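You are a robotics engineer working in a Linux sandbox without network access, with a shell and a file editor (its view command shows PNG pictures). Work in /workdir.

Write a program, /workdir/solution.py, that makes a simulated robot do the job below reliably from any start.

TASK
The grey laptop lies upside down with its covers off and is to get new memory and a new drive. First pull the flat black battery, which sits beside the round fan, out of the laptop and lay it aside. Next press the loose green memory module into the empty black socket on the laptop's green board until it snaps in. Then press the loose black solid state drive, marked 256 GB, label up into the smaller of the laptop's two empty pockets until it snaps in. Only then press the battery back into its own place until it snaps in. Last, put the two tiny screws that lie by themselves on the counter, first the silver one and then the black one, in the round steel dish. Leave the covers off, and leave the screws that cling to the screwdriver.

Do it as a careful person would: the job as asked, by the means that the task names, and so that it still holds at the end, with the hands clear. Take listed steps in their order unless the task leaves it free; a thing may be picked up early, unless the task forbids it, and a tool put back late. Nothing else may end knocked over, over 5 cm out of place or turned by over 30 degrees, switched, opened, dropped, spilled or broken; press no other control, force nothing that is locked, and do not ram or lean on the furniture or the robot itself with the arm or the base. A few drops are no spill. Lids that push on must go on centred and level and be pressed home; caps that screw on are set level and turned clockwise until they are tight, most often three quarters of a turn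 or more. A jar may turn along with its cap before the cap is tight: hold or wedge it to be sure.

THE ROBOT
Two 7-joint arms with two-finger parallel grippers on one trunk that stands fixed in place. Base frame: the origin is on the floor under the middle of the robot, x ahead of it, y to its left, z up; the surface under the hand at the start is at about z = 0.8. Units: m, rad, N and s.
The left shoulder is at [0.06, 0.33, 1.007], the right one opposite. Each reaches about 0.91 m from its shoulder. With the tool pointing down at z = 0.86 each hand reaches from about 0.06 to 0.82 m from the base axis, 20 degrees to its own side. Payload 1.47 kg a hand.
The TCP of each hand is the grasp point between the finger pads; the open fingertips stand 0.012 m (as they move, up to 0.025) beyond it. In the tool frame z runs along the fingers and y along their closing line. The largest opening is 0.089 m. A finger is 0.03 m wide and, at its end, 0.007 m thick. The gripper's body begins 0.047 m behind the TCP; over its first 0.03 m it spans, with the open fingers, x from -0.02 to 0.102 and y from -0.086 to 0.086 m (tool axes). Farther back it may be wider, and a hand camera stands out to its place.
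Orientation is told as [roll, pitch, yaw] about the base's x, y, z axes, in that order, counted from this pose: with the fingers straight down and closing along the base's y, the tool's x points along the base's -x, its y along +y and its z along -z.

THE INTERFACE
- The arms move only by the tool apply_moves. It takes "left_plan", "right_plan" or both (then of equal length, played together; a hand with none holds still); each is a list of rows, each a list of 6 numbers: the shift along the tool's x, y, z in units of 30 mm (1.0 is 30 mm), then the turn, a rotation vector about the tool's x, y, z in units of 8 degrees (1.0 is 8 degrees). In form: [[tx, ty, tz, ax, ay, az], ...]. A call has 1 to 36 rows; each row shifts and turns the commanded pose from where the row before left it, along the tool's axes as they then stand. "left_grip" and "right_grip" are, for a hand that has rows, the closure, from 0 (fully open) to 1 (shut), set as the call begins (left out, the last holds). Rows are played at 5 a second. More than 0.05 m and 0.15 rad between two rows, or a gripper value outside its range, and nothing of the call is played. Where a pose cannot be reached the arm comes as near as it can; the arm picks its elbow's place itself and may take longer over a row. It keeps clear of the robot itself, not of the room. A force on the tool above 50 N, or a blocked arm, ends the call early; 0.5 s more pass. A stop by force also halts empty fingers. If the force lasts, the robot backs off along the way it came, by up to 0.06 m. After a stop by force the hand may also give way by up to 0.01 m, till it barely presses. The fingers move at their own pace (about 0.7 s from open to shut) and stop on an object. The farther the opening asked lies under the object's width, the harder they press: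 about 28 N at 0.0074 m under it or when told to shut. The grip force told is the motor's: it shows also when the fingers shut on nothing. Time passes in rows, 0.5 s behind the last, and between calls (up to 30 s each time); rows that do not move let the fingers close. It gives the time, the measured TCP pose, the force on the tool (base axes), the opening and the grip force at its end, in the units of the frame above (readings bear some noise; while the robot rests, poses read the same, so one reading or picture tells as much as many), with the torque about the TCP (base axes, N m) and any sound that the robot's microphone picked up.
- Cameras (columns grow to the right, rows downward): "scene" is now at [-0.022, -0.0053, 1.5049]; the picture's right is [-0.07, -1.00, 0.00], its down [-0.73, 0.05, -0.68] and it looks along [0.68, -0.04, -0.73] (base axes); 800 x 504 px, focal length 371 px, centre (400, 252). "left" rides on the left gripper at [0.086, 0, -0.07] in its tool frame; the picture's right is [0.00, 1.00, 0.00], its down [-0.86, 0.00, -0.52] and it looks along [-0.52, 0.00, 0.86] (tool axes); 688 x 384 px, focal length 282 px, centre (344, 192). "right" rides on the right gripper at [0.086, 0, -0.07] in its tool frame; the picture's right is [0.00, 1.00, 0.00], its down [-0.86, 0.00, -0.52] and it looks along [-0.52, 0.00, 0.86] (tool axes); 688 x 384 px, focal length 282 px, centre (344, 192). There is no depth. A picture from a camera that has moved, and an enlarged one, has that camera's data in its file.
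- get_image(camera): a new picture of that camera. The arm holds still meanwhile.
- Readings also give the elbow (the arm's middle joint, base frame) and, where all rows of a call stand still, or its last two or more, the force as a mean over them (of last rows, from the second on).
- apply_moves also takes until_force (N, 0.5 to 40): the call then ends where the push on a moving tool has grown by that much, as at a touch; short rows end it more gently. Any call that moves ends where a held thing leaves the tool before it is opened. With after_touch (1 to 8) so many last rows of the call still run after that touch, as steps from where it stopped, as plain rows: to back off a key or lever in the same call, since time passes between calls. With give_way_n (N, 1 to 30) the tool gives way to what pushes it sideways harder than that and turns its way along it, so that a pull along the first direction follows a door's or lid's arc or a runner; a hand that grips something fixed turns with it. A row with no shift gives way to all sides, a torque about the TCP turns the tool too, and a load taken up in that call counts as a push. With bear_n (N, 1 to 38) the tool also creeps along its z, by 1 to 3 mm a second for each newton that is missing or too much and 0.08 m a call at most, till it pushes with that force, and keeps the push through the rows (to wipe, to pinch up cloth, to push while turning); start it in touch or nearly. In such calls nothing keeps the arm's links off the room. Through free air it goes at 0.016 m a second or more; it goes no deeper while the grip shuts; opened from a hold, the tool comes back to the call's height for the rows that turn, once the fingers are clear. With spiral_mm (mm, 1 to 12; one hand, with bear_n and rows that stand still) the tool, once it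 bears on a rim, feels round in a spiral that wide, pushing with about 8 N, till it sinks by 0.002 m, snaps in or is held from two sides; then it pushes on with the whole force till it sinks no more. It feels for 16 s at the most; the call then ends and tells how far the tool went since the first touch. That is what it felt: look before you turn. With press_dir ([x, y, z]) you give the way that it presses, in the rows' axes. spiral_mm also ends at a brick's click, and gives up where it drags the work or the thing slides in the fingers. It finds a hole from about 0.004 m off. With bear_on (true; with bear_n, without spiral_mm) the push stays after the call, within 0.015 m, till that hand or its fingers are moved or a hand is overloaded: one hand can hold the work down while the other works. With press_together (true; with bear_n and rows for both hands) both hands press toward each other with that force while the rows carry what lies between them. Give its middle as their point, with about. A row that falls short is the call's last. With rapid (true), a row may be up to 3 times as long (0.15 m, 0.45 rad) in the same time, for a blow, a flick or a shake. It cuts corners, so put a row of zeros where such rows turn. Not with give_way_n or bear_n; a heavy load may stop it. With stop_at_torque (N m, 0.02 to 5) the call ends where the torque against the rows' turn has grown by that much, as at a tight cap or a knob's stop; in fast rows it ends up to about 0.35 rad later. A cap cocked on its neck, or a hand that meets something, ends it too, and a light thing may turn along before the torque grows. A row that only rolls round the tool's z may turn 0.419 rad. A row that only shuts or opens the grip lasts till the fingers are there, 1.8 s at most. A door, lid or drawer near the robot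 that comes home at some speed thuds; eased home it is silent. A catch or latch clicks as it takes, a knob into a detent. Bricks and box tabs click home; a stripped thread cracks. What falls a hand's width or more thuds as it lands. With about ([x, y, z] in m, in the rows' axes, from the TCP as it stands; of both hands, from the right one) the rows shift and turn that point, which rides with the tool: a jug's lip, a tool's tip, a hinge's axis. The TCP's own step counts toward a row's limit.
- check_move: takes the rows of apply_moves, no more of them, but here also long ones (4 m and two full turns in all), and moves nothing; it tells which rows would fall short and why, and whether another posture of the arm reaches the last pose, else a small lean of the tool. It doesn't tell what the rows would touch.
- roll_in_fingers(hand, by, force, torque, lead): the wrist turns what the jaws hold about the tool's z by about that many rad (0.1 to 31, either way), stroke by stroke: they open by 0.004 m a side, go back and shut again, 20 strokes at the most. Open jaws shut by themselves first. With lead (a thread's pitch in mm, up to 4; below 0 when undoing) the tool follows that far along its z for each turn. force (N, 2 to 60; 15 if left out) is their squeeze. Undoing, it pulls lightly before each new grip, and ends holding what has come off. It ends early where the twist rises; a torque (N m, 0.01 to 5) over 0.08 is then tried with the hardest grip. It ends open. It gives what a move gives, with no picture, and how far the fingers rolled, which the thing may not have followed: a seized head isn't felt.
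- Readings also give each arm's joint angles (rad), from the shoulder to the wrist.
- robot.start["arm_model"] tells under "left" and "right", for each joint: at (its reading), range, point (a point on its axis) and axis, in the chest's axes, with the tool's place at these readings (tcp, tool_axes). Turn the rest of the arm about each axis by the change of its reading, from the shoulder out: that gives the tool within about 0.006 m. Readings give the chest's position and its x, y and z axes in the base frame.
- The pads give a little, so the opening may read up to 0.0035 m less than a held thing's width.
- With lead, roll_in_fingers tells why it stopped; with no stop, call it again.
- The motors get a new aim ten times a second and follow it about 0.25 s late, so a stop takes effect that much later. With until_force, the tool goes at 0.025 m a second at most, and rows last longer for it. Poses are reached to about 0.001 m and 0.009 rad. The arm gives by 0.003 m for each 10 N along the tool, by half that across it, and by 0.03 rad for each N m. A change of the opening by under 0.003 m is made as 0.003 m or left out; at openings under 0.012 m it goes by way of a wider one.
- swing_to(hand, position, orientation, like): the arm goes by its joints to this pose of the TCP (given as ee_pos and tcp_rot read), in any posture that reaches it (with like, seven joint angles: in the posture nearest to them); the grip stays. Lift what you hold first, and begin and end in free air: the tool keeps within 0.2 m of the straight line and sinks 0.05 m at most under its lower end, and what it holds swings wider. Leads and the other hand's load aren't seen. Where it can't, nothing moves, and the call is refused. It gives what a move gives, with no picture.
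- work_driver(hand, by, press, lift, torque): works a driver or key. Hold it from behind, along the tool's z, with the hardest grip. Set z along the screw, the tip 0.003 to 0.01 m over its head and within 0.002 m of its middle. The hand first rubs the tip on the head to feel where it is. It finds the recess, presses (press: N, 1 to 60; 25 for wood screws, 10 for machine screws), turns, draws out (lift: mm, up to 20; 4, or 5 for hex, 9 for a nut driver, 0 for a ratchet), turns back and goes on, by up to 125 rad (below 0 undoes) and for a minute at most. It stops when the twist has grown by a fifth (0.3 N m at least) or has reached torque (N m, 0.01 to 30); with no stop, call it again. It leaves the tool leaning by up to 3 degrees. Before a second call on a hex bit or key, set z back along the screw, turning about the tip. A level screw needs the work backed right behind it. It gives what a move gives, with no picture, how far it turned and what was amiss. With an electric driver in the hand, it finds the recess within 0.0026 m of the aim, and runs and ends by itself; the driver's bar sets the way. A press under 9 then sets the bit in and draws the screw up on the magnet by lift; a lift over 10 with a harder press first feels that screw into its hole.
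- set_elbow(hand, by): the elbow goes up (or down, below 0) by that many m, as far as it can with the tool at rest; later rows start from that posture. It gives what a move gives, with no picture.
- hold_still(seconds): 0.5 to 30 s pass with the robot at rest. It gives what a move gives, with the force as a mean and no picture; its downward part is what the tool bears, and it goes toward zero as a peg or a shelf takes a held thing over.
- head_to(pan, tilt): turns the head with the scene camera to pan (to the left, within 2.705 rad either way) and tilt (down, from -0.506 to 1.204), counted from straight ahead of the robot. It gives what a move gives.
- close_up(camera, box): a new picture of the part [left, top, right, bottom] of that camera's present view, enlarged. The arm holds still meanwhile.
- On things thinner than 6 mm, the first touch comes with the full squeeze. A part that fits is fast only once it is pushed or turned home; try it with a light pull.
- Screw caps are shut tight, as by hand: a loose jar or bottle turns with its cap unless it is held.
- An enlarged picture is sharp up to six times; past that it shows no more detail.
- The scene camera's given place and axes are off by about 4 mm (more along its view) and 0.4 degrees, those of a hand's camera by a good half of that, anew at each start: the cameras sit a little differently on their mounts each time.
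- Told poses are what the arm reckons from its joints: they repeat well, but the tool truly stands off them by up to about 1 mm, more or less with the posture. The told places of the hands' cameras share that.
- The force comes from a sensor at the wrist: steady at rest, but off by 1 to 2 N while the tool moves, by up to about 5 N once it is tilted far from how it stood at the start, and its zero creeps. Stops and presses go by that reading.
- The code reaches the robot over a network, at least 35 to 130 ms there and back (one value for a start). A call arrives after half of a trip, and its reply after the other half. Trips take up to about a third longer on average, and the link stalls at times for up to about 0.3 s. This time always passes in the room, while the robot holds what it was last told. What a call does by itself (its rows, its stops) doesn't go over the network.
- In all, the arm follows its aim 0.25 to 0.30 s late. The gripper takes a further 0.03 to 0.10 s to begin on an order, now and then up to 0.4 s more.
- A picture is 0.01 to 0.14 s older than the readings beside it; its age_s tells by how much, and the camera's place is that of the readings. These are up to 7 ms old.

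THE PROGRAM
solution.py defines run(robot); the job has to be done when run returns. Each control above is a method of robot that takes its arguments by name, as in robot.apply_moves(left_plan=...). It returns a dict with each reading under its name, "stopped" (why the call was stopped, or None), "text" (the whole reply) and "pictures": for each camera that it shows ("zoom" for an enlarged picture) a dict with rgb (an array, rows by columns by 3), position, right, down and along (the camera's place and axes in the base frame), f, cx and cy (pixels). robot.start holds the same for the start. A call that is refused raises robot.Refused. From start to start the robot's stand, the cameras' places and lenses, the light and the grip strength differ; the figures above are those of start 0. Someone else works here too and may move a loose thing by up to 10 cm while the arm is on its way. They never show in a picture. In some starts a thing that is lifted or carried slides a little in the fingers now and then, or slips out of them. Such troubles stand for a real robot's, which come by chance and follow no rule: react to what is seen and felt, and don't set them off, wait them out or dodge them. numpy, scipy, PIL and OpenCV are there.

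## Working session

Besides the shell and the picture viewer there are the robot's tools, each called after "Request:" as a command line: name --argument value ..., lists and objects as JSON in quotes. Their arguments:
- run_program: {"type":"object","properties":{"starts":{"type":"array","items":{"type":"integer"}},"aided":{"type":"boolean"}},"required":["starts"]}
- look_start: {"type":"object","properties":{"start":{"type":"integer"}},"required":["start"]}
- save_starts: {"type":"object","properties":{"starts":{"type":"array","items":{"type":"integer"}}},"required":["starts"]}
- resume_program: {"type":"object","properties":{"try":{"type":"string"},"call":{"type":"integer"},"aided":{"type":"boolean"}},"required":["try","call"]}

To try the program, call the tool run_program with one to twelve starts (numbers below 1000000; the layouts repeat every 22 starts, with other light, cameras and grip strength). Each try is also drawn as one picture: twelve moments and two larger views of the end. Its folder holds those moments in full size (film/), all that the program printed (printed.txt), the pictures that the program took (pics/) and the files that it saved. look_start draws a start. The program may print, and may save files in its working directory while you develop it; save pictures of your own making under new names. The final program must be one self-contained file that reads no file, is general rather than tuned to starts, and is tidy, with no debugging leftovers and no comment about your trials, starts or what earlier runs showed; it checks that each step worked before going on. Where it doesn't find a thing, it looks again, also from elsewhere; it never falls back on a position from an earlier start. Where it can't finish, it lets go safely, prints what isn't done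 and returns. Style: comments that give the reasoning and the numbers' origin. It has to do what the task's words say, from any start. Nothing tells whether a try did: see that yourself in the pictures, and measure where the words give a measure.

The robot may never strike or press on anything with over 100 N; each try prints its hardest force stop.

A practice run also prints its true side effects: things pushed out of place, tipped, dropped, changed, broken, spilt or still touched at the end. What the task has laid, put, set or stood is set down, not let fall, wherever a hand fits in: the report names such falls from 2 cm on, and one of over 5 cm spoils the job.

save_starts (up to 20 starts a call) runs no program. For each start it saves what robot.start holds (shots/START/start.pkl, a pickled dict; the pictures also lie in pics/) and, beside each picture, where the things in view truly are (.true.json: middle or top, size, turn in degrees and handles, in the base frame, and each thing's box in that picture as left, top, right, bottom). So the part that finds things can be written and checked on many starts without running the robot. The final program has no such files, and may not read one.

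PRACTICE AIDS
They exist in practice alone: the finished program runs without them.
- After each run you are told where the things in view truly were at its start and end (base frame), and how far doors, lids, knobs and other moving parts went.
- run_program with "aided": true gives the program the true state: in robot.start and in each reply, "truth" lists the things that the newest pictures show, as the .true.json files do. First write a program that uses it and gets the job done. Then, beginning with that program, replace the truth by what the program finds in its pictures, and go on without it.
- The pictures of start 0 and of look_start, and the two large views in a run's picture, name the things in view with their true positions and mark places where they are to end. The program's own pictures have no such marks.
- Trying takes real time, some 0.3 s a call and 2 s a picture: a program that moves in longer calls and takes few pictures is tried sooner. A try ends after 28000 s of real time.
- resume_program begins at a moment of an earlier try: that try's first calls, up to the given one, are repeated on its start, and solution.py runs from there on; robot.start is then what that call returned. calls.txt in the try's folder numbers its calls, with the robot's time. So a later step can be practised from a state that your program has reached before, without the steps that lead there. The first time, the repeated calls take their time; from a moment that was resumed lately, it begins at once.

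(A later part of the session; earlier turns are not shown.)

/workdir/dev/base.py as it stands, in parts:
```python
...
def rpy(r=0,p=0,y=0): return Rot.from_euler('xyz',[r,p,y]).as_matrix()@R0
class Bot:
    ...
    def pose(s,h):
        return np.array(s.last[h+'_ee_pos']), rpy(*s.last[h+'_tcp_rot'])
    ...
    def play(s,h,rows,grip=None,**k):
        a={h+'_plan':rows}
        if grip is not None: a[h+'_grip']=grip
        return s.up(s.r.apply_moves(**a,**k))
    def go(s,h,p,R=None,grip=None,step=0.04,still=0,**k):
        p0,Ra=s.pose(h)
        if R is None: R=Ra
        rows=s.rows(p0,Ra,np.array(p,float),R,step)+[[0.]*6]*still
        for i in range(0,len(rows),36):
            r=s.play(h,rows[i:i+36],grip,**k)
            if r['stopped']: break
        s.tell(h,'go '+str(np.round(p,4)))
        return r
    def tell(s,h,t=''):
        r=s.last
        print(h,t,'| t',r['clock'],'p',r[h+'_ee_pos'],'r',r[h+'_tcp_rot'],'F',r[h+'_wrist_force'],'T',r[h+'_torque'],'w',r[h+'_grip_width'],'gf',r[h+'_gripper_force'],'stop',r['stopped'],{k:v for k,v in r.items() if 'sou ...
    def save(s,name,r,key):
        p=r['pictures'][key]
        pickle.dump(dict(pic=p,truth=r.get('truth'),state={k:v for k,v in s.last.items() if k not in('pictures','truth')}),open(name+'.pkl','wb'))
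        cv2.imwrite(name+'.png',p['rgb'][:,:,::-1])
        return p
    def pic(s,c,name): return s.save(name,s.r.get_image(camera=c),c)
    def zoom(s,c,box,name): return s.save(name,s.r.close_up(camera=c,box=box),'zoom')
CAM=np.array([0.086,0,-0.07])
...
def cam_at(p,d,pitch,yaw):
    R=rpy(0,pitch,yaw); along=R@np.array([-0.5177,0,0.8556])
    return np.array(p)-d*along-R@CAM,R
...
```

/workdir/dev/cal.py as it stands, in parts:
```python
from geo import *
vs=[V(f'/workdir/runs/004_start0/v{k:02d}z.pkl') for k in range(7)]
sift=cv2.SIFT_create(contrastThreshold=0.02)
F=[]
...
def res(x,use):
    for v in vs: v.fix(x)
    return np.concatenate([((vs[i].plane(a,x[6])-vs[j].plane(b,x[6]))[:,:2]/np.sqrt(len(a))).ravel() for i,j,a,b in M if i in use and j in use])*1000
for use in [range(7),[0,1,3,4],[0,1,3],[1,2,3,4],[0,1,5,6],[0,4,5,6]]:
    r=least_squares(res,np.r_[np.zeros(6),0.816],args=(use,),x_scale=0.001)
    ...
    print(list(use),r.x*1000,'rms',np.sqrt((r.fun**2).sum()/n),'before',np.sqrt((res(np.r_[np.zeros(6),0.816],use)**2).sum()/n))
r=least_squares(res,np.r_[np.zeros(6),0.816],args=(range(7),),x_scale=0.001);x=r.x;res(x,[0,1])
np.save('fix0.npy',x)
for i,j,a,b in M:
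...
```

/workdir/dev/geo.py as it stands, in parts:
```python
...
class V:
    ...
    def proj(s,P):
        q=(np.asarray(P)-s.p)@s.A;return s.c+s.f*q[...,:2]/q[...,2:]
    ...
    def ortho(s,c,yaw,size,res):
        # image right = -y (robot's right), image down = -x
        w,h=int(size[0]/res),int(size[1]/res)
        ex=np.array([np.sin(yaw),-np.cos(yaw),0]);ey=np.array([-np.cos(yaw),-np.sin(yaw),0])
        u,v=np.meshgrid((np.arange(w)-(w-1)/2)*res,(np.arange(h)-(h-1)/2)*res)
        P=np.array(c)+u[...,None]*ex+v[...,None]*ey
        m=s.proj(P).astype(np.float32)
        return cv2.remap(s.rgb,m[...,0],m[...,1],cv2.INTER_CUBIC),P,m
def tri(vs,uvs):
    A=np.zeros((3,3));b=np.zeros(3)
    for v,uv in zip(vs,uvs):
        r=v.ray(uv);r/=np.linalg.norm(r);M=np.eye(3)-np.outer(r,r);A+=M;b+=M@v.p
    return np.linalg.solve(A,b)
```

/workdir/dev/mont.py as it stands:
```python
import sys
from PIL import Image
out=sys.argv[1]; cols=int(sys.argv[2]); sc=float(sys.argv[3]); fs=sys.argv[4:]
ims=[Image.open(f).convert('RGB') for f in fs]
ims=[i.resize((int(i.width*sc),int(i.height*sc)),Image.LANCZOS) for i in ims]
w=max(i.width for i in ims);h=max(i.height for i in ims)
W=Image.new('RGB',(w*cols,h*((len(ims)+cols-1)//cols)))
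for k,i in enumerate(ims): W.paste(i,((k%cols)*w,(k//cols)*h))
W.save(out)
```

```bash
cd /workdir/dev; python3 - <<'EOF'
import re
s=open('cal.py').read()
s=s.replace("for k in range(7)]","for k in list(range(7))+[7,12]]+[V(f'/workdir/runs/004_start0/v{k:02d}.pkl') for k in [7,9,10,11,12]]")
s=s.replace("        H,inl=","        if len(g)<25: continue\n        H,inl=")
s=s.replace("if i in use and j in use])*1000","if i in use and j in use]+[x[:3]/3*0.3,x[3:6]/4*0.3])*1000")
s=s.replace("[range(7),[0,1,3,4],[0,1,3],[1,2,3,4],[0,1,5,6],[0,4,5,6]]","[range(14),[0,1,3,6,7,8,9,10],[1,3,4,9,10,11,12,13]]").replace("args=(range(7),)","args=(range(14),)")
open('cal.py','w').write(s)
EOF
python3 cal.py; python3 - <<'EOF'
import pickle,sys
sys.path.insert(0,'/workdir/dev')
from geo import *
for k in range(8):
    s=pickle.load(open(f'/workdir/shots/{k}/start.pkl','rb'))
    o=[]
    for h in('left','right'):
        p=s['pictures'][h];R=rpy(*s[h+'_tcp_rot']);o+=[(R.T@(p['position']-s[h+'_ee_pos'])-CAM)*1000,p['f'],p['cx'],p['cy']]
    print(k,o)
EOF
```

```text
[0, 1, 2, 3, 4, 5, 6, 7, 8, 9, 10, 11, 12, 13] [  1.0567   1.526    3.9458   3.1827   9.9551  -2.6391 811.9104] rms 9.062622334434623 before 10.88907053800863
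[0, 1, 3, 6, 7, 8, 9, 10] [ -2.9259   1.7101  12.3321  14.2417  35.5486 -19.3652 807.5461] rms 15.543646527533772 before 17.72844936627985
[1, 3, 4, 9, 10, 11, 12, 13] [  3.4289   2.7166  -0.0228   2.8981  -1.6355   2.5229 814.889 ] rms 0.637967502475291 before 5.402397990123945
1 0 194 [ 1.5129 -0.3769] [0.1855 0.1523]
2 0 210 [1.3096 0.1953] [0.178  0.2225]
3 0 197 [0.9592 0.2152] [0.1972 0.1703]
4 0 269 [0.8034 1.5456] [0.1469 0.1597]
5 0 297 [1.2167 0.1709] [0.2284 0.1871]
6 0 322 [1.2893 0.4512] [0.2401 0.2398]
7 0 128 [1.5678 1.5635] [0.1218 0.107 ]
8 0 75 [ 0.6749 -0.2801] [0.1635 0.1249]
9 0 130 [1.3016 0.7973] [0.1389 0.6771]
10 0 53 [2.281  2.1966] [0.1999 0.3027]
11 0 61 [0.208  2.5392] [0.3138 0.6133]
12 0 131 [1.1896 2.2364] [0.1966 0.5093]
13 0 115 [ 0.4725 -0.2292] [0.1769 0.1539]
0 [array([-0.1, -0.8, -0.6]), 281.9, 344.0, 192.0, array([-0.8   ,  0.2602,  0.0993]), 281.9, 344.0, 192.0]
1 [array([ 0.2275, -1.0726, -0.5863]), 281.9, 344.0, 192.0, array([-0.699 ,  0.4294,  0.1   ]), 281.9, 344.0, 192.0]
2 [array([ 0.3, -1. , -0.6]), 281.9, 344.0, 192.0, array([-0.8,  0.4,  0.2]), 281.9, 344.0, 192.0]
3 [array([ 0.3, -0.9, -0.8]), 281.9, 344.0, 192.0, array([-0.7,  0.5,  0.4]), 281.9, 344.0, 192.0]
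4 [array([ 0.4   , -1.1416, -0.7979]), 281.9, 344.0, 192.0, array([-0.8,  0.4,  0.3]), 281.9, 344.0, 192.0]
5 [array([ 0.1, -0.8, -0.6]), 281.9, 344.0, 192.0, array([-1.0006,  0.37  ,  0.2   ]), 281.9, 344.0, 192.0]
6 [array([-0.0431, -1.1722, -0.5721]), 281.9, 344.0, 192.0, array([-0.6601,  0.2296,  0.4705]), 281.9, 344.0, 192.0]
7 [array([ 0.2, -1. , -1.1]), 281.9, 344.0, 192.0, array([-0.9913,  0.4389,  0.5555]), 281.9, 344.0, 192.0]
```

```bash
cd /workdir/dev; python3 - <<'EOF'
s=open('cal.py').read()
s=s.replace("        if len(g)<25: continue\n","        if len(g): g=g[np.linalg.norm(F[i][0][g[:,0]]-F[j][0][g[:,1]],axis=1)<60]\n        if len(g)<25: continue\n")
open('cal.py','w').write(s)
EOF
python3 cal.py | head -3; cat > t1.py <<'EOF'
from geo import *
x=np.load('fix0.npy');D='/workdir/runs/004_start0/'
v={k:V(D+f'v{k:02d}z.pkl',x) for k in range(13)}
yaw=np.radians(5)
C=np.array([0.454,0.027,0]);Rz=Rot.from_euler('z',yaw).as_matrix()
def T(n,**k):
    vs=[v[int(a[1:])] for a in k];uv=list(k.values());P=tri(vs,uv)
    print(n,np.round((P-C)@Rz*1000,1),[round(float(np.linalg.norm(a.proj(P)-b)),1) for a,b in zip(vs,uv)])
T('pad near-right',v1=(195,79),v3=(889-688,319),v6=(428,725-384))
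T('pad near-left',v1=(384,63),v3=(857-688,185),v6=(283,731-384))
T('pad far-left',v1=(386,123),v3=(915-688,180),v6=(282,692-384))
T('pad far-right',v1=(207,140),v3=(944-688,314),v6=(430,686-384))
T('bar far-right top',v1=(152,65),v3=(881-688,344),v6=(455,741-384))
T('bar far-left top',v1=(417,39),v3=(826-688,164),v6=(263,748-384))
T('sata near top',v9=(826-688,900-768),v10=(160-0,1305-1152),v7=(1119-688,693-384))
T('screw fl',v9=(1282-688,846-768),v10=(558,1245-1152))
T('screw side',v9=(1287-688,1038-768),v10=(611,1448-1152))
T('screw fm',v9=(791-688,872-768),v10=(137,1267-1152),v7=(1131-688,724-384),v8=(208,1100-768))
T('screw mid',v9=(854-688,1099-768),v1=(572,225),v7=(1158-688,508-384),v8=(440,1094-768),v6=(89,624-384))
T('post by battery',v8=(605,1061-768),v6=(12,435-384),v12=(1356-688,1288-1152))
T('post on board',v1=(170,351),v3=(1158-688,372),v6=(552,476-384),v12=(898-688,1274-1152))
T('rib end',v9=(892-688,1086-768),v10=(194,1512-1152),v7=(1106-688,522-384))
T('bat corner',v12=(959-688,1326-1152),v6=(497,408-384),v3=(1206-688,331))
T('bat corner2',v12=(1316-688,1293-1152),v6=(45,425-384))
ims=[]
for k,c,z in [(10,(-0.078,0.095),0.8225),(0,(-0.06,-0.06),0.8175),(12,(0.04,-0.06),0.8215)]:
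    o,P,m=v[k].ortho(C+Rz@[c[0],c[1],z],yaw,(0.2,0.11),0.00016);o=o.copy()
    L=(P-C)@Rz*1000
    for g in range(-200,200,10):
        u=np.argmin(abs(L[0,:,1]-g));w=np.argmin(abs(L[:,0,0]-g))
        if 0<u<o.shape[1]-1: o[::8,u]=(255,255,0);cv2.putText(o,str(g),(u,12),0,0.4,(255,255,0))
        if 0<w<o.shape[0]-1: o[w,::8]=(255,255,0);cv2.putText(o,str(g),(0,w),0,0.4,(255,255,0))
    ims.append(o)
cv2.imwrite('../pics/a.png',np.vstack(ims)[:,:,::-1])
EOF
python3 t1.py
```

```text
[0, 1, 2, 3, 4, 5, 6, 7, 8, 9, 10, 11, 12, 13] [  3.2725   2.53    -0.0623   1.6226  -0.679    2.0532 814.7149] rms 0.5200657503461922 before 5.878830243513049
[0, 1, 3, 6, 7, 8, 9, 10] [  3.2878   2.0047   0.2984  -0.7481  -0.3707   2.2563 814.5754] rms 0.47063176880610724 before 6.431117475922336
[1, 3, 4, 9, 10, 11, 12, 13] [  3.4521   2.776   -0.0015   3.2344  -1.7547   2.5338 814.9019] rms 0.6290851846239074 before 5.395216362131978
pad near-right [-88.3 -86.5 816.3] [1.3, 3.2, 2.6]
pad near-left [-87.4 -34.4 816.5] [1.4, 0.5, 1.4]
pad far-left [-70.1 -35.1 815.4] [0.2, 0.8, 0.6]
pad far-right [-70.  -86.8 815.9] [1.7, 0.1, 1.5]
bar far-right top [-93.5 -96.  818.7] [1.6, 1.0, 1.4]
bar far-left top [-93.6 -26.1 818.5] [0.6, 1.0, 0.7]
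sata near top [-103.9   27.4  817.8] [0.2, 1.8, 1.5]
screw fl [-110.   151.7  824. ] [0.6, 0.5]
screw side [-47.1 162.7 822.4] [0.0, 0.0]
screw fm [-114.7   23.1  822.6] [3.5, 2.2, 1.3, 1.4]
screw mid [-35.3  19.3 823.1] [1.1, 1.0, 1.0, 0.9, 0.6]
post by battery [ 20.7  25.7 819. ] [0.3, 0.8, 0.9]
post on board [   4.1 -115.4  822.1] [0.8, 0.9, 0.6, 1.0]
rib end [-39.2  33.6 822.7] [0.9, 1.9, 1.0]
bat corner [ 21.2 -99.4 819.3] [3.1, 2.6, 2.1]
bat corner2 [ 19.4  23.8 801.5] [4.7, 5.4]
```

View /workdir/pics/a.png

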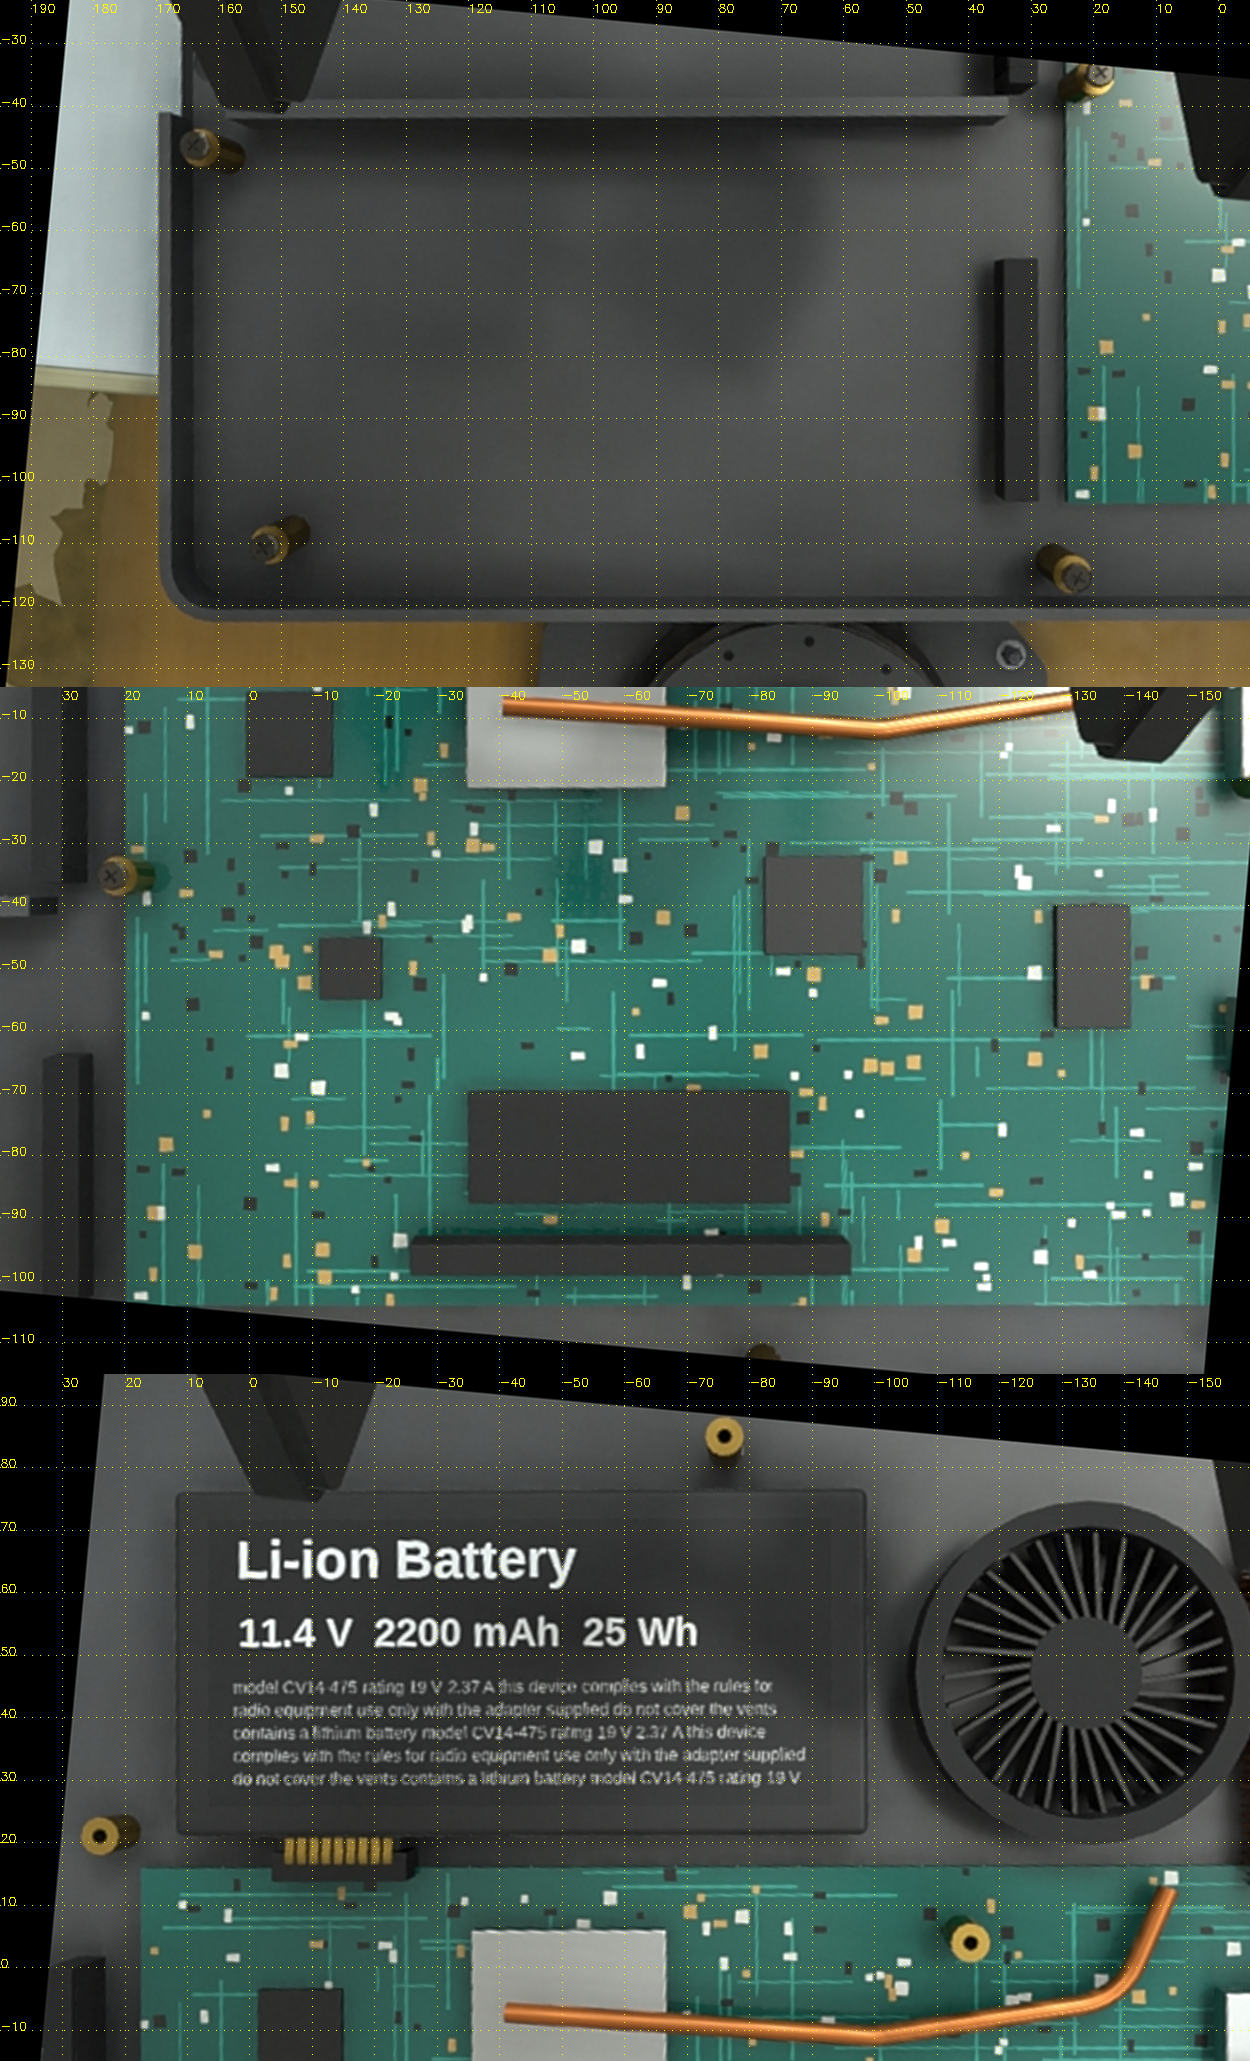

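```bash
cd /workdir; cat >> dev/base.py <<'EOF'
LY=np.radians(5);LC=np.array([0.454,0.027,0]);LR=Rot.from_euler('z',LY).as_matrix()
def L(x,y,z): return LC+LR@np.array([x/1000,y/1000,z])
def ext(w): return np.interp(w,[0,6.1,12.9,26.9,40.1,52.7,61.9,70.7,79.9,88.7],[24.6,25.1,25.4,25.3,24.3,22.6,20.8,18.5,15.9,12.1])/1000
def G(w): return float(np.clip(1-w/88.7,0,1))
Z=[0.]*6
EOF
cat dev/base.py > solution.py; cat >> solution.py <<'EOF'
def run(robot):
    b=Bot(robot)
    b.go('left',[0.40,0.30,0.95],rpy(0,0,0.5))
    R=rpy(0,0,LY-np.pi/2)
    b.go('right',L(48.8,-43,0.88),R,grip=G(64))
    for i in range(2): b.play('right',[Z]); b.tell('right','zero')
    for i in range(5): b.play('right',[[0.01,0,0,0,0,0]]); b.tell('right','+0.3mm x')
    for i in range(5): b.play('right',[[-0.01,0,0,0,0,0]]); b.tell('right','-0.3mm x')
    for i in range(3): b.go('right',L(48.8,-43,0.88),R)
    b.go('right',L(48.8,-43,0.8385),R,step=0.005,until_force=5)
    b.play('right',[Z]*3,grip=1); b.tell('right','grip')
    b.pic('right','held0')
    for i in range(16):
        r=b.play('right',[[0,0,-1/30,0,0,0]]); b.tell('right','pull')
        print([l for l in r['text'].split('\n') if not l.startswith(('left','right','chest','head','clock'))],[(t['name'],t['centre'],t.get('tilt')) for t in r['truth'] if t['name'] in('laptop','laptop battery')])
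    b.pic('right','held1')
    b.go('right',L(48.8,-43,0.87),R,step=0.005,until_force=10)
    b.pic('right','held2')
    b.go('right',[0.50,-0.40,0.87],R)
    b.go('right',[0.50,-0.40,0.82],R,step=0.002,until_force=4)
    b.play('right',[Z]*3,grip=G(70)); b.tell('right','open')
    b.go('right',[0.50,-0.40,0.90],R)
    b.pic('right','aside')
    b.go('right',*cam_at(L(48,-43,0.815),0.18,0.5,LY),grip=0)
    b.zoom('right',[172,76,516,268],'seat')
EOF
```

```text
(no output)
```

Request:
run_program --starts '[0]' --aided true

```text
start 0: the program ran to its end; ended at 50 s after 46 calls; force stops 0; side effects: none; picture: runs/005_start0/film.png
truly, at the start (base frame, m): laptop middle [0.454, 0.027, 0.816], turned -85.0 degrees; steel parts dish middle [0.69, -0.07, 0.822], turned -90.0 degrees; laptop lid middle [0.453, 0.027, 0.805], turned to -0.0 degrees (shut 0.0, open 135.0); laptop battery middle [0.505, -0.011, 0.818], turned -85.0 degrees; solid state drive middle [0.49, 0.34, 0.803], turned -90.0 degrees; spare screw middle [0.37, -0.186, 0.819], turned 178.0 degrees; spare screw middle [0.377, -0.187, 0.818], turned 0.0 degrees; spare screw middle [0.365, -0.186, 0.815], turned 179.0 degrees; cooling fan middle [0.513, -0.102, 0.818], turned to -0.0 degrees (shut 0.0, open 360.0); spare screw middle [0.363, -0.185, 0.808], turned 179.0 degrees; eight gigabyte memory module middle [0.442, -0.252, 0.804], turned -99.0 degrees; cross-head screwdriver middle [0.371, -0.277, 0.81], turned -91.0 degrees; swivel cap middle [0.369, -0.397, 0.81], turned to 0.0 degrees (shut 0.0, open 360.0); drive case box middle [0.507, 0.193, 0.625], turned -89.0 degrees
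truly, at the end (base frame, m): laptop middle [0.454, 0.027, 0.816], turned -85.0 degrees; steel parts dish middle [0.69, -0.07, 0.822], turned -90.0 degrees; rear middle screw middle [0.535, 0.083, 0.822], turned -69.0 degrees; cooling fan middle [0.513, -0.102, 0.818], turned to 0.0 degrees (shut 0.0, open 360.0); laptop lid middle [0.453, 0.027, 0.805], turned to -0.0 degrees (shut 0.0, open 135.0); rear right corner screw middle [0.575, -0.127, 0.822], turned -18.0 degrees; service cover screw middle [0.417, 0.044, 0.822], turned -47.0 degrees; left side screw middle [0.393, 0.186, 0.822], turned -38.0 degrees; solid state drive middle [0.49, 0.34, 0.803], turned -90.0 degrees; rear left corner screw middle [0.55, 0.201, 0.822], turned -82.0 degrees; spare screw middle [0.377, -0.187, 0.818], turned 0.0 degrees; spare screw middle [0.37, -0.186, 0.819], turned 178.0 degrees; spare screw middle [0.365, -0.186, 0.815], turned 179.0 degrees; spare screw middle [0.363, -0.185, 0.808], turned 179.0 degrees; eight gigabyte memory module middle [0.442, -0.252, 0.804], turned -99.0 degrees; adapter box middle [0.65, -0.08, 0.64], turned -87.0 degrees
truly, parts that move: laptop lid turns from 0 (shut) to 135 (open) degrees: -0 at the start, -0 to -0 on the way, -0 at the end; cooling fan turns from 0 (shut) to 360 (open) degrees: -0 at the start, -0 to -0 on the way, 0 at the end; swivel cap turns from 0 (shut) to 360 (open) degrees: 0 at the start, 0 to 0 on the way, 0 at the end
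 | t 30.2 p [0.5057, -0.0114, 0.8495] r [0.007, 0.003, -1.487] F [0.0, 0.1, -1.4] T [0.0, 0.0, 0.0] w 0.0561 gf 28.1 stop None {}
[] [('laptop', [0.454, 0.027, 0.816], 0), ('laptop battery', [0.505, -0.011, 0.828], 0)]
right pull | t 31.0 p [0.5058, -0.0115, 0.8502] r [0.007, 0.003, -1.487] F [0.0, 0.0, -1.3] T [0.01, 0.0, -0.01] w 0.0561 gf 27.6 stop None {}
[] [('laptop', [0.454, 0.027, 0.816], 0), ('laptop battery', [0.505, -0.011, 0.829], 0)]
right pull | t 31.9 p [0.5058, -0.0112, 0.8514] r [0.007, 0.003, -1.487] F [0.0, 0.1, -1.1] T [-0.01, 0.0, -0.01] w 0.0561 gf 27.3 stop None {}
[] [('laptop', [0.454, 0.027, 0.816], 0), ('laptop battery', [0.505, -0.011, 0.83], 0)]
right pull | t 32.7 p [0.5059, -0.0113, 0.8523] r [0.007, 0.003, -1.487] F [-0.2, 0.0, -1.3] T [0.0, -0.02, 0.0] w 0.0561 gf 27.6 stop None {}
[] [('laptop', [0.454, 0.027, 0.816], 0), ('laptop battery', [0.505, -0.011, 0.831], 0)]
right pull | t 33.5 p [0.5057, -0.0116, 0.8533] r [0.007, 0.003, -1.487] F [0.0, -0.1, -1.2] T [0.02, 0.01, 0.0] w 0.0561 gf 27.9 stop None {}
[] [('laptop', [0.454, 0.027, 0.816], 0), ('laptop battery', [0.505, -0.011, 0.832], 0)]
right pull | t 34.3 p [0.5057, -0.0116, 0.8544] r [0.007, 0.003, -1.487] F [-0.1, 0.1, -1.0] T [-0.02, -0.01, -0.01] w 0.0561 gf 27.9 stop None {}
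[] [('laptop', [0.454, 0.027, 0.816], 0), ('laptop battery', [0.505, -0.012, 0.833], 0)]
right go [ 0.5064 -0.0116  0.87  ] | t 35.8 p [0.5065, -0.0118, 0.8708] r [-0.002, -0.004, -1.478] F [-0.1, 0.1, -1.2] T [-0.02, 0.0, -0.01] w 0.0561 gf 27.7 stop None {}
right go [ 0.5  -0.4   0.87] | t 38.5 p [0.4989, -0.4005, 0.8686] r [-0.003, 0.0, -1.485] F [-0.1, 0.1, -1.4] T [-0.02, -0.01, -0.01] w 0.0561 gf 27.4 stop None {}
right go [ 0.5  -0.4   0.82] | t 43.9 p [0.4993, -0.3995, 0.828] r [-0.002, 0.005, -1.485] F [-0.9, -0.2, 1.4] T [0.06, -0.01, 0.02] w 0.0561 gf 27.6 stop stopped in row 24 (right hand): the force on the tool changed by as much as was asked; the commanded pose now lies on the row's line, as far along as the tool got {}
right open | t 45.3 p [0.4993, -0.3995, 0.8281] r [-0.002, 0.005, -1.485] F [0.0, 0.2, 0.2] T [-0.04, 0.01, 0.0] w 0.0704 gf 0.0 stop None {}
right go [ 0.5 -0.4  0.9] | t 46.3 p [0.4997, -0.3998, 0.8998] r [0.007, -0.005, -1.485] F [0.0, 0.0, -0.1] T [0.0, 0.0, 0.0] w 0.0704 gf 0.1 stop None {}
right go [ 0.5394 -0.0087  0.8922] | t 49.8 p [0.5397, -0.0088, 0.8942] r [0.002, 0.499, 0.088] F [0.3, 0.2, 0.2] T [0.01, 0.02, 0.01] w 0.0884 gf 0.1 stop None {}
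```

```bash
cd /workdir/runs/005_start0; cut -c1-190 printed.txt | sed 's/ stop None {}//' | head -50; python3 ../../dev/mont.py /workdir/pics/a.png 2 1 held0.png held2.png aside.png seat.png
```

```text
left go [0.4  0.3  0.95] | t 1.8 p [0.4001, 0.3006, 0.9502] r [-0.001, 0.005, 0.498] F [0.1, -0.5, 0.6] T [0.07, 0.02, -0.01] w 0.0887 gf 0.0
right go [ 0.5064 -0.0116  0.88  ] | t 5.1 p [0.5069, -0.0121, 0.8789] r [-0.003, -0.003, -1.48] F [-0.1, 0.2, 0.0] T [-0.03, -0.01, 0.01] w 0.0639 gf 0.1
right zero | t 5.9 p [0.5066, -0.0121, 0.8792] r [-0.003, -0.002, -1.478] F [0.1, 0.1, 0.1] T [-0.02, 0.02, 0.01] w 0.0639 gf 0.2
right zero | t 6.8 p [0.5067, -0.0121, 0.8793] r [-0.003, -0.002, -1.478] F [0.0, 0.0, 0.0] T [0.01, 0.01, 0.0] w 0.0639 gf 0.0
right +0.3mm x | t 7.6 p [0.5065, -0.011, 0.8794] r [-0.003, -0.002, -1.478] F [-0.1, 0.1, 0.1] T [-0.02, -0.01, 0.0] w 0.0639 gf 0.1
right +0.3mm x | t 8.4 p [0.5065, -0.0111, 0.8792] r [-0.003, -0.002, -1.478] F [0.0, 0.1, 0.1] T [-0.02, 0.01, 0.0] w 0.0639 gf 0.0
right +0.3mm x | t 9.2 p [0.5065, -0.0111, 0.8793] r [-0.003, -0.002, -1.478] F [-0.1, 0.1, 0.1] T [-0.02, 0.0, -0.01] w 0.0639 gf 0.0
right +0.3mm x | t 10.0 p [0.5065, -0.0111, 0.8793] r [-0.003, -0.002, -1.478] F [-0.1, 0.2, 0.0] T [-0.03, 0.0, 0.0] w 0.0639 gf 0.1
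right +0.3mm x | t 10.8 p [0.5064, -0.01, 0.8794] r [-0.003, -0.002, -1.478] F [-0.1, 0.1, 0.1] T [-0.02, -0.02, -0.01] w 0.0639 gf 0.1
right -0.3mm x | t 11.6 p [0.5064, -0.0101, 0.8793] r [-0.003, -0.002, -1.478] F [-0.1, 0.2, 0.1] T [-0.03, -0.01, -0.01] w 0.0639 gf 0.0
right -0.3mm x | t 12.4 p [0.5065, -0.0115, 0.8794] r [-0.003, -0.002, -1.478] F [-0.2, 0.3, 0.1] T [-0.05, -0.02, 0.01] w 0.0639 gf 0.0
right -0.3mm x | t 13.3 p [0.5065, -0.0113, 0.8796] r [-0.003, -0.002, -1.478] F [-0.1, 0.3, -0.1] T [-0.04, -0.02, 0.01] w 0.0639 gf 0.0
right -0.3mm x | t 14.1 p [0.5065, -0.0114, 0.8795] r [-0.003, -0.002, -1.478] F [-0.2, 0.3, 0.0] T [-0.05, -0.02, 0.01] w 0.0639 gf 0.0
right -0.3mm x | t 14.9 p [0.5066, -0.0114, 0.8796] r [-0.003, -0.002, -1.478] F [-0.1, 0.4, 0.0] T [-0.05, -0.01, 0.01] w 0.0639 gf 0.1
right go [ 0.5064 -0.0116  0.88  ] | t 15.7 p [0.5063, -0.0124, 0.8803] r [-0.002, 0.007, -1.489] F [0.0, 0.2, -0.1] T [-0.03, -0.01, 0.01] w 0.0639 gf 0.0
right go [ 0.5064 -0.0116  0.88  ] | t 16.5 p [0.5065, -0.0111, 0.8803] r [0.005, -0.004, -1.489] F [-0.1, 0.2, 0.1] T [-0.02, -0.01, -0.01] w 0.0639 gf 0.0
right go [ 0.5064 -0.0116  0.88  ] | t 17.3 p [0.5066, -0.0111, 0.8793] r [-0.003, -0.002, -1.478] F [0.0, 0.1, 0.0] T [-0.02, 0.01, 0.0] w 0.0639 gf 0.0
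right go [ 0.5064 -0.0116  0.8385] | t 19.8 p [0.5058, -0.0115, 0.8389] r [0.006, 0.003, -1.487] F [-0.1, 0.0, 0.0] T [0.01, -0.02, 0.01] w 0.0639 gf 0.1
right grip | t 21.2 p [0.5061, -0.0116, 0.8391] r [0.007, 0.003, -1.487] F [0.3, 0.1, 0.1] T [0.0, 0.0, 0.02] w 0.0561 gf 27.6
right pull | t 22.0 p [0.506, -0.0116, 0.8394] r [0.007, 0.003, -1.487] F [0.5, 0.4, 0.1] T [-0.01, -0.04, 0.01] w 0.0561 gf 27.6
[] [('laptop', [0.454, 0.027, 0.816], 0), ('laptop battery', [0.505, -0.011, 0.818], 0)]
right pull | t 22.9 p [0.5059, -0.0118, 0.8392] r [0.007, 0.003, -1.487] F [1.1, 1.4, -3.0] T [-0.01, -0.17, -0.09] w 0.0561 gf 27.4
[] [('laptop', [0.454, 0.027, 0.816], 0), ('laptop battery', [0.505, -0.012, 0.818], 0)]
right pull | t 23.7 p [0.5055, -0.0119, 0.8393] r [0.007, 0.002, -1.489] F [0.4, 0.9, -6.0] T [-0.03, -0.21, -0.11] w 0.0561 gf 28.1
[] [('laptop', [0.454, 0.027, 0.816], 0), ('laptop battery', [0.505, -0.012, 0.818], 0)]
right pull | t 24.5 p [0.5056, -0.0119, 0.84] r [0.01, 0.0, -1.489] F [0.0, 0.9, -7.1] T [-0.08, -0.05, -0.12] w 0.0561 gf 28.0
[] [('laptop', [0.454, 0.027, 0.817], 0), ('laptop battery', [0.505, -0.012, 0.819], 0)]
right pull | t 25.3 p [0.5059, -0.0116, 0.8442] r [0.007, 0.005, -1.487] F [0.0, 0.0, -0.9] T [0.02, 0.02, 0.0] w 0.0561 gf 28.5 stop None {'heard': 'pop'}
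['heard: pop'] [('laptop', [0.454, 0.027, 0.816], 0), ('laptop battery', [0.505, -0.011, 0.823], 0)]
right pull | t 26.1 p [0.5058, -0.0117, 0.8446] r [0.007, 0.003, -1.487] F [0.2, -0.1, -1.1] T [0.02, 0.02, 0.0] w 0.0561 gf 27.5
[] [('laptop', [0.454, 0.027, 0.816], 0), ('laptop battery', [0.505, -0.011, 0.823], 0)]
right pull | t 26.9 p [0.5057, -0.0115, 0.8455] r [0.007, 0.003, -1.487] F [0.0, 0.0, -1.1] T [0.01, 0.0, -0.01] w 0.0561 gf 27.4
[] [('laptop', [0.454, 0.027, 0.816], 0), ('laptop battery', [0.505, -0.011, 0.824], 0)]
right pull | t 27.7 p [0.5058, -0.0112, 0.8465] r [0.007, 0.003, -1.487] F [0.1, 0.2, -1.0] T [-0.01, 0.01, 0.0] w 0.0561 gf 28.1
[] [('laptop', [0.454, 0.027, 0.816], 0), ('laptop battery', [0.505, -0.011, 0.825], 0)]
right pull | t 28.5 p [0.5058, -0.0115, 0.8471] r [0.007, 0.003, -1.487] F [0.0, 0.2, -1.1] T [-0.01, -0.01, -0.01] w 0.0561 gf 27.6
[] [('laptop', [0.454, 0.027, 0.816], 0), ('laptop battery', [0.505, -0.011, 0.826], 0)]
right pull | t 29.4 p [0.5057, -0.0114, 0.849] r [0.007, 0.003, -1.487] F [0.0, 0.0, -1.4] T [0.0, 0.0, 0.0] w 0.0561 gf 27.3
[] [('laptop', [0.454, 0.027, 0.816], 0), ('laptop battery', [0.505, -0.011, 0.828], 0)]
right pull | t 30.2 p [0.5057, -0.0114, 0.8495] r [0.007, 0.003, -1.487] F [0.0, 0.1, -1.4] T [0.0, 0.0, 0.0] w 0.0561 gf 28.1
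[] [('laptop', [0.454, 0.027, 0.816], 0), ('laptop battery', [0.505, -0.011, 0.828], 0)]
right pull | t 31.0 p [0.5058, -0.0115, 0.8502] r [0.007, 0.003, -1.487] F [0.0, 0.0, -1.3] T [0.01, 0.0, -0.01] w 0.0561 gf 27.6
[] [('laptop', [0.454, 0.027, 0.816], 0), ('laptop battery', [0.505, -0.011, 0.829], 0)]
right pull | t 31.9 p [0.5058, -0.0112, 0.8514] r [0.007, 0.003, -1.487] F [0.0, 0.1, -1.1] T [-0.01, 0.0, -0.01] w 0.0561 gf 27.3
[] [('laptop', [0.454, 0.027, 0.816], 0), ('laptop battery', [0.505, -0.011, 0.83], 0)]
right pull | t 32.7 p [0.5059, -0.0113, 0.8523] r [0.007, 0.003, -1.487] F [-0.2, 0.0, -1.3] T [0.0, -0.02, 0.0] w 0.0561 gf 27.6
[] [('laptop', [0.454, 0.027, 0.816], 0), ('laptop battery', [0.505, -0.011, 0.831], 0)]
right pull | t 33.5 p [0.5057, -0.0116, 0.8533] r [0.007, 0.003, -1.487] F [0.0, -0.1, -1.2] T [0.02, 0.01, 0.0] w 0.0561 gf 27.9
[] [('laptop', [0.454, 0.027, 0.816], 0), ('laptop battery', [0.505, -0.011, 0.832], 0)]
right pull | t 34.3 p [0.5057, -0.0116, 0.8544] r [0.007, 0.003, -1.487] F [-0.1, 0.1, -1.0] T [-0.02, -0.01, -0.01] w 0.0561 gf 27.9
```

View /workdir/pics/a.png

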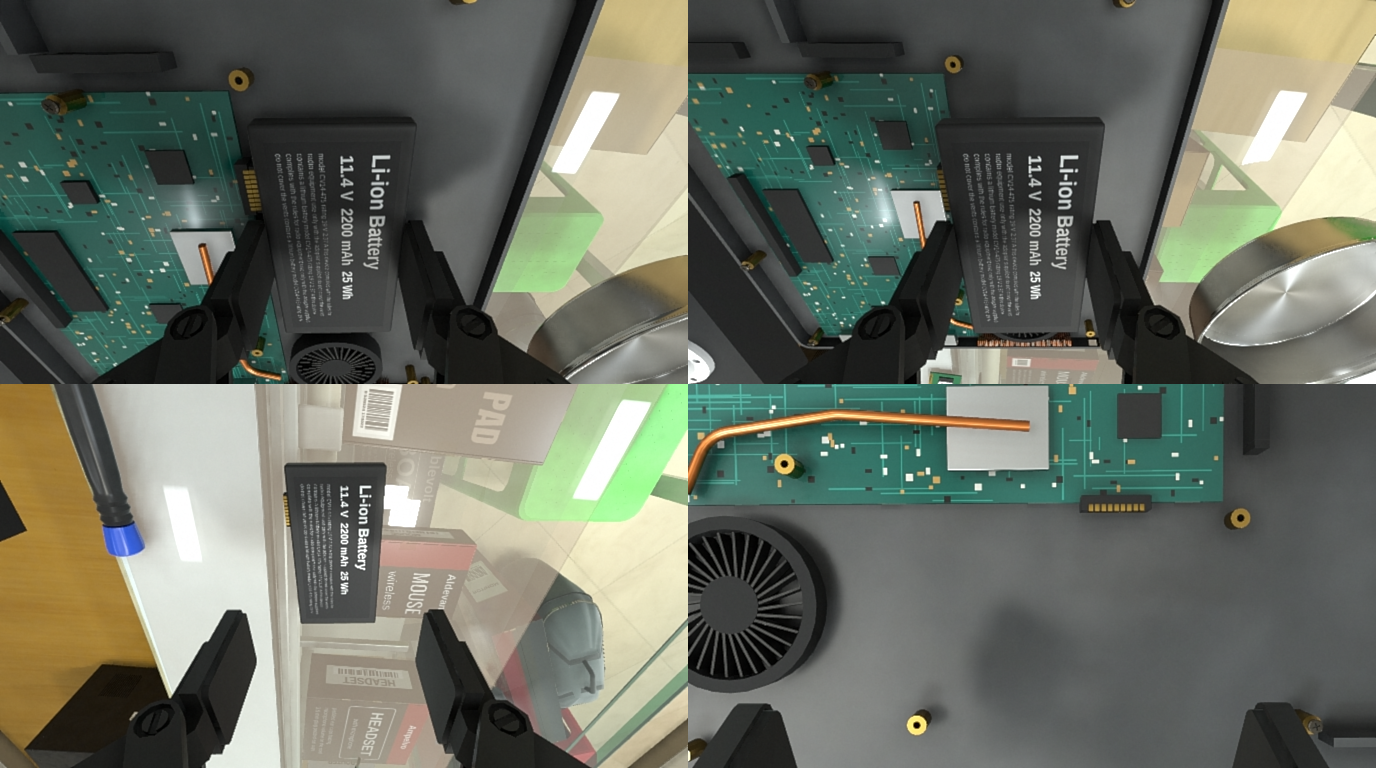

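```bash
cd /workdir; python3 - <<'EOF'
s=open('dev/base.py').read()
s=s.replace("s.n=0\n","s.n=0; s.cmd={h:s.pose(h) for h in('left','right')}\n")
s=s.replace("        p0,Ra=s.pose(h)\n","        p0,Ra=s.cmd[h]\n")
s=s.replace("        s.tell(h,'go '+str(np.round(p,4)))\n","""        p=np.array(p,float)
        if r['stopped']:
            d=p-p0; p=p0+d*((s.pose(h)[0]-p0)@d)/(d@d)
        s.cmd[h]=(p,R)
        s.tell(h,'go '+str(np.round(p,4)))
""")
s=s.replace("'stop',r['stopped'],{k:v for k,v in r.items() if 'sound' in k or 'heard' in k})","(r['stopped'] or '')[:60],r.get('heard',''))")
s=s.replace("    def save(s","""    def true(s,*n): print('   TRUE',[(t['name'][:18],np.round((np.array(t['centre'])-LC)@LR*1000,1).tolist(),t.get('yaw'),t.get('tilt')) for t in s.r.get_image(camera=n[0])['truth'] if any(k in t['name'] for k in n[1:]) or t['name']=='laptop'])
    def save(s""")
open('dev/base.py','w').write(s)
EOF
cat dev/base.py > solution.py; cat >> solution.py <<'EOF'
def run(robot):
    b=Bot(robot)
    def press(h,p,R,n=14):
        b.go(h,p,R,step=0.002,until_force=3)
        for i in range(n):
            r=b.go(h,b.cmd[h][0]-[0,0,0.001],R)
            if r.get('heard') or r[h+'_wrist_force'][2]>35: break
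        b.go(h,b.pose(h)[0],R)
    h='right'
    a=np.radians(-9);R=rpy(0,0,a);P=np.array([0.442+0.003,-0.252,0.8218])
    b.go(h,P+[0,0,0.06],R,grip=G(76)); b.go(h,P,R,step=0.005,until_force=4)
    b.play(h,[Z]*3,grip=1);b.tell(h,'grip')
    b.go(h,P+[0,0,0.04],R); b.pic(h,'ramheld');b.true(h,'memory')
    R=rpy(0,0,LY)
    b.go(h,L(-75.3,-60.7,0.862),R);b.go(h,L(-75.3,-60.7,0.843),R);b.pic(h,'ramover');b.true(h,'memory')
    press(h,L(-75.3,-60.7,0.83),R);b.true(h,'memory')
    b.play(h,[Z]*3,grip=G(76));b.go(h,L(-75.3,-60.7,0.87),R);b.zoom(h,[172,76,516,268],'ramin');b.true(h,'memory')
    b.go(h,[0.45,-0.3,0.92],R)
    h='left'
    R=rpy(0,0,np.pi/2);P=np.array([0.49,0.34,0.8225])
    b.go(h,P+[0,0,0.06],R,grip=G(79)); b.zoom(h,[172,76,516,268],'ssd0'); b.go(h,P,R,step=0.005,until_force=4)
    b.play(h,[Z]*3,grip=1);b.tell(h,'grip')
    b.go(h,P+[0,0,0.04],R); b.true(h,'solid')
    R=rpy(0,0,LY+np.pi/2)
    b.go(h,L(-79,84,0.862),R);b.go(h,L(-79,84,0.85),R);b.pic(h,'ssdover');b.true(h,'solid')
    b.go(h,L(-79,84,0.83),R,step=0.002,until_force=3);b.true(h,'solid');b.pic(h,'ssdtouch')
    b.play(h,[Z]*3,grip=G(76));b.tell(h,'open');b.go(h,L(-79,84,0.87),R);b.zoom(h,[172,76,516,268],'ssdin');b.true(h,'solid')
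    b.play(h,[Z]*3,grip=G(10))
    press(h,L(-79,84,0.83),R);b.true(h,'solid')
    b.go(h,L(-79,84,0.87),R);b.play(h,[Z]*3,grip=0);b.zoom(h,[172,76,516,268],'ssdin2');b.true(h,'solid')
    b.go(h,[0.45,0.3,0.92],R)
    h='right'
    R=rpy(0,0,LY-np.pi/2);P=np.array([0.4993,-0.3995,0.8275])
    b.go(h,P+[0,0,0.06],R,grip=G(66)); b.go(h,P,R,step=0.005,until_force=4)
    b.play(h,[Z]*3,grip=1);b.tell(h,'grip')
    b.go(h,P+[0,0,0.04],R)
    b.go(h,L(48.8,-43,0.867),R)
    press(h,L(48.8,-43,0.83),R);b.true(h,'battery')
    b.play(h,[Z]*3,grip=G(64));b.go(h,L(48.8,-43,0.89),R);b.true(h,'battery')
    b.go('right',*cam_at(L(0,-20,0.815),0.24,0.5,LY),grip=0);b.pic(h,'end')
    for k,(x,y) in enumerate([(-79,-60),(-79,70),(40,-43)]):
        b.go('right',*cam_at(L(x,y,0.815),0.18,0.544,LY));b.zoom(h,[172,96,516,288],f'end{k}')
EOF
```

```text
(no output)
```

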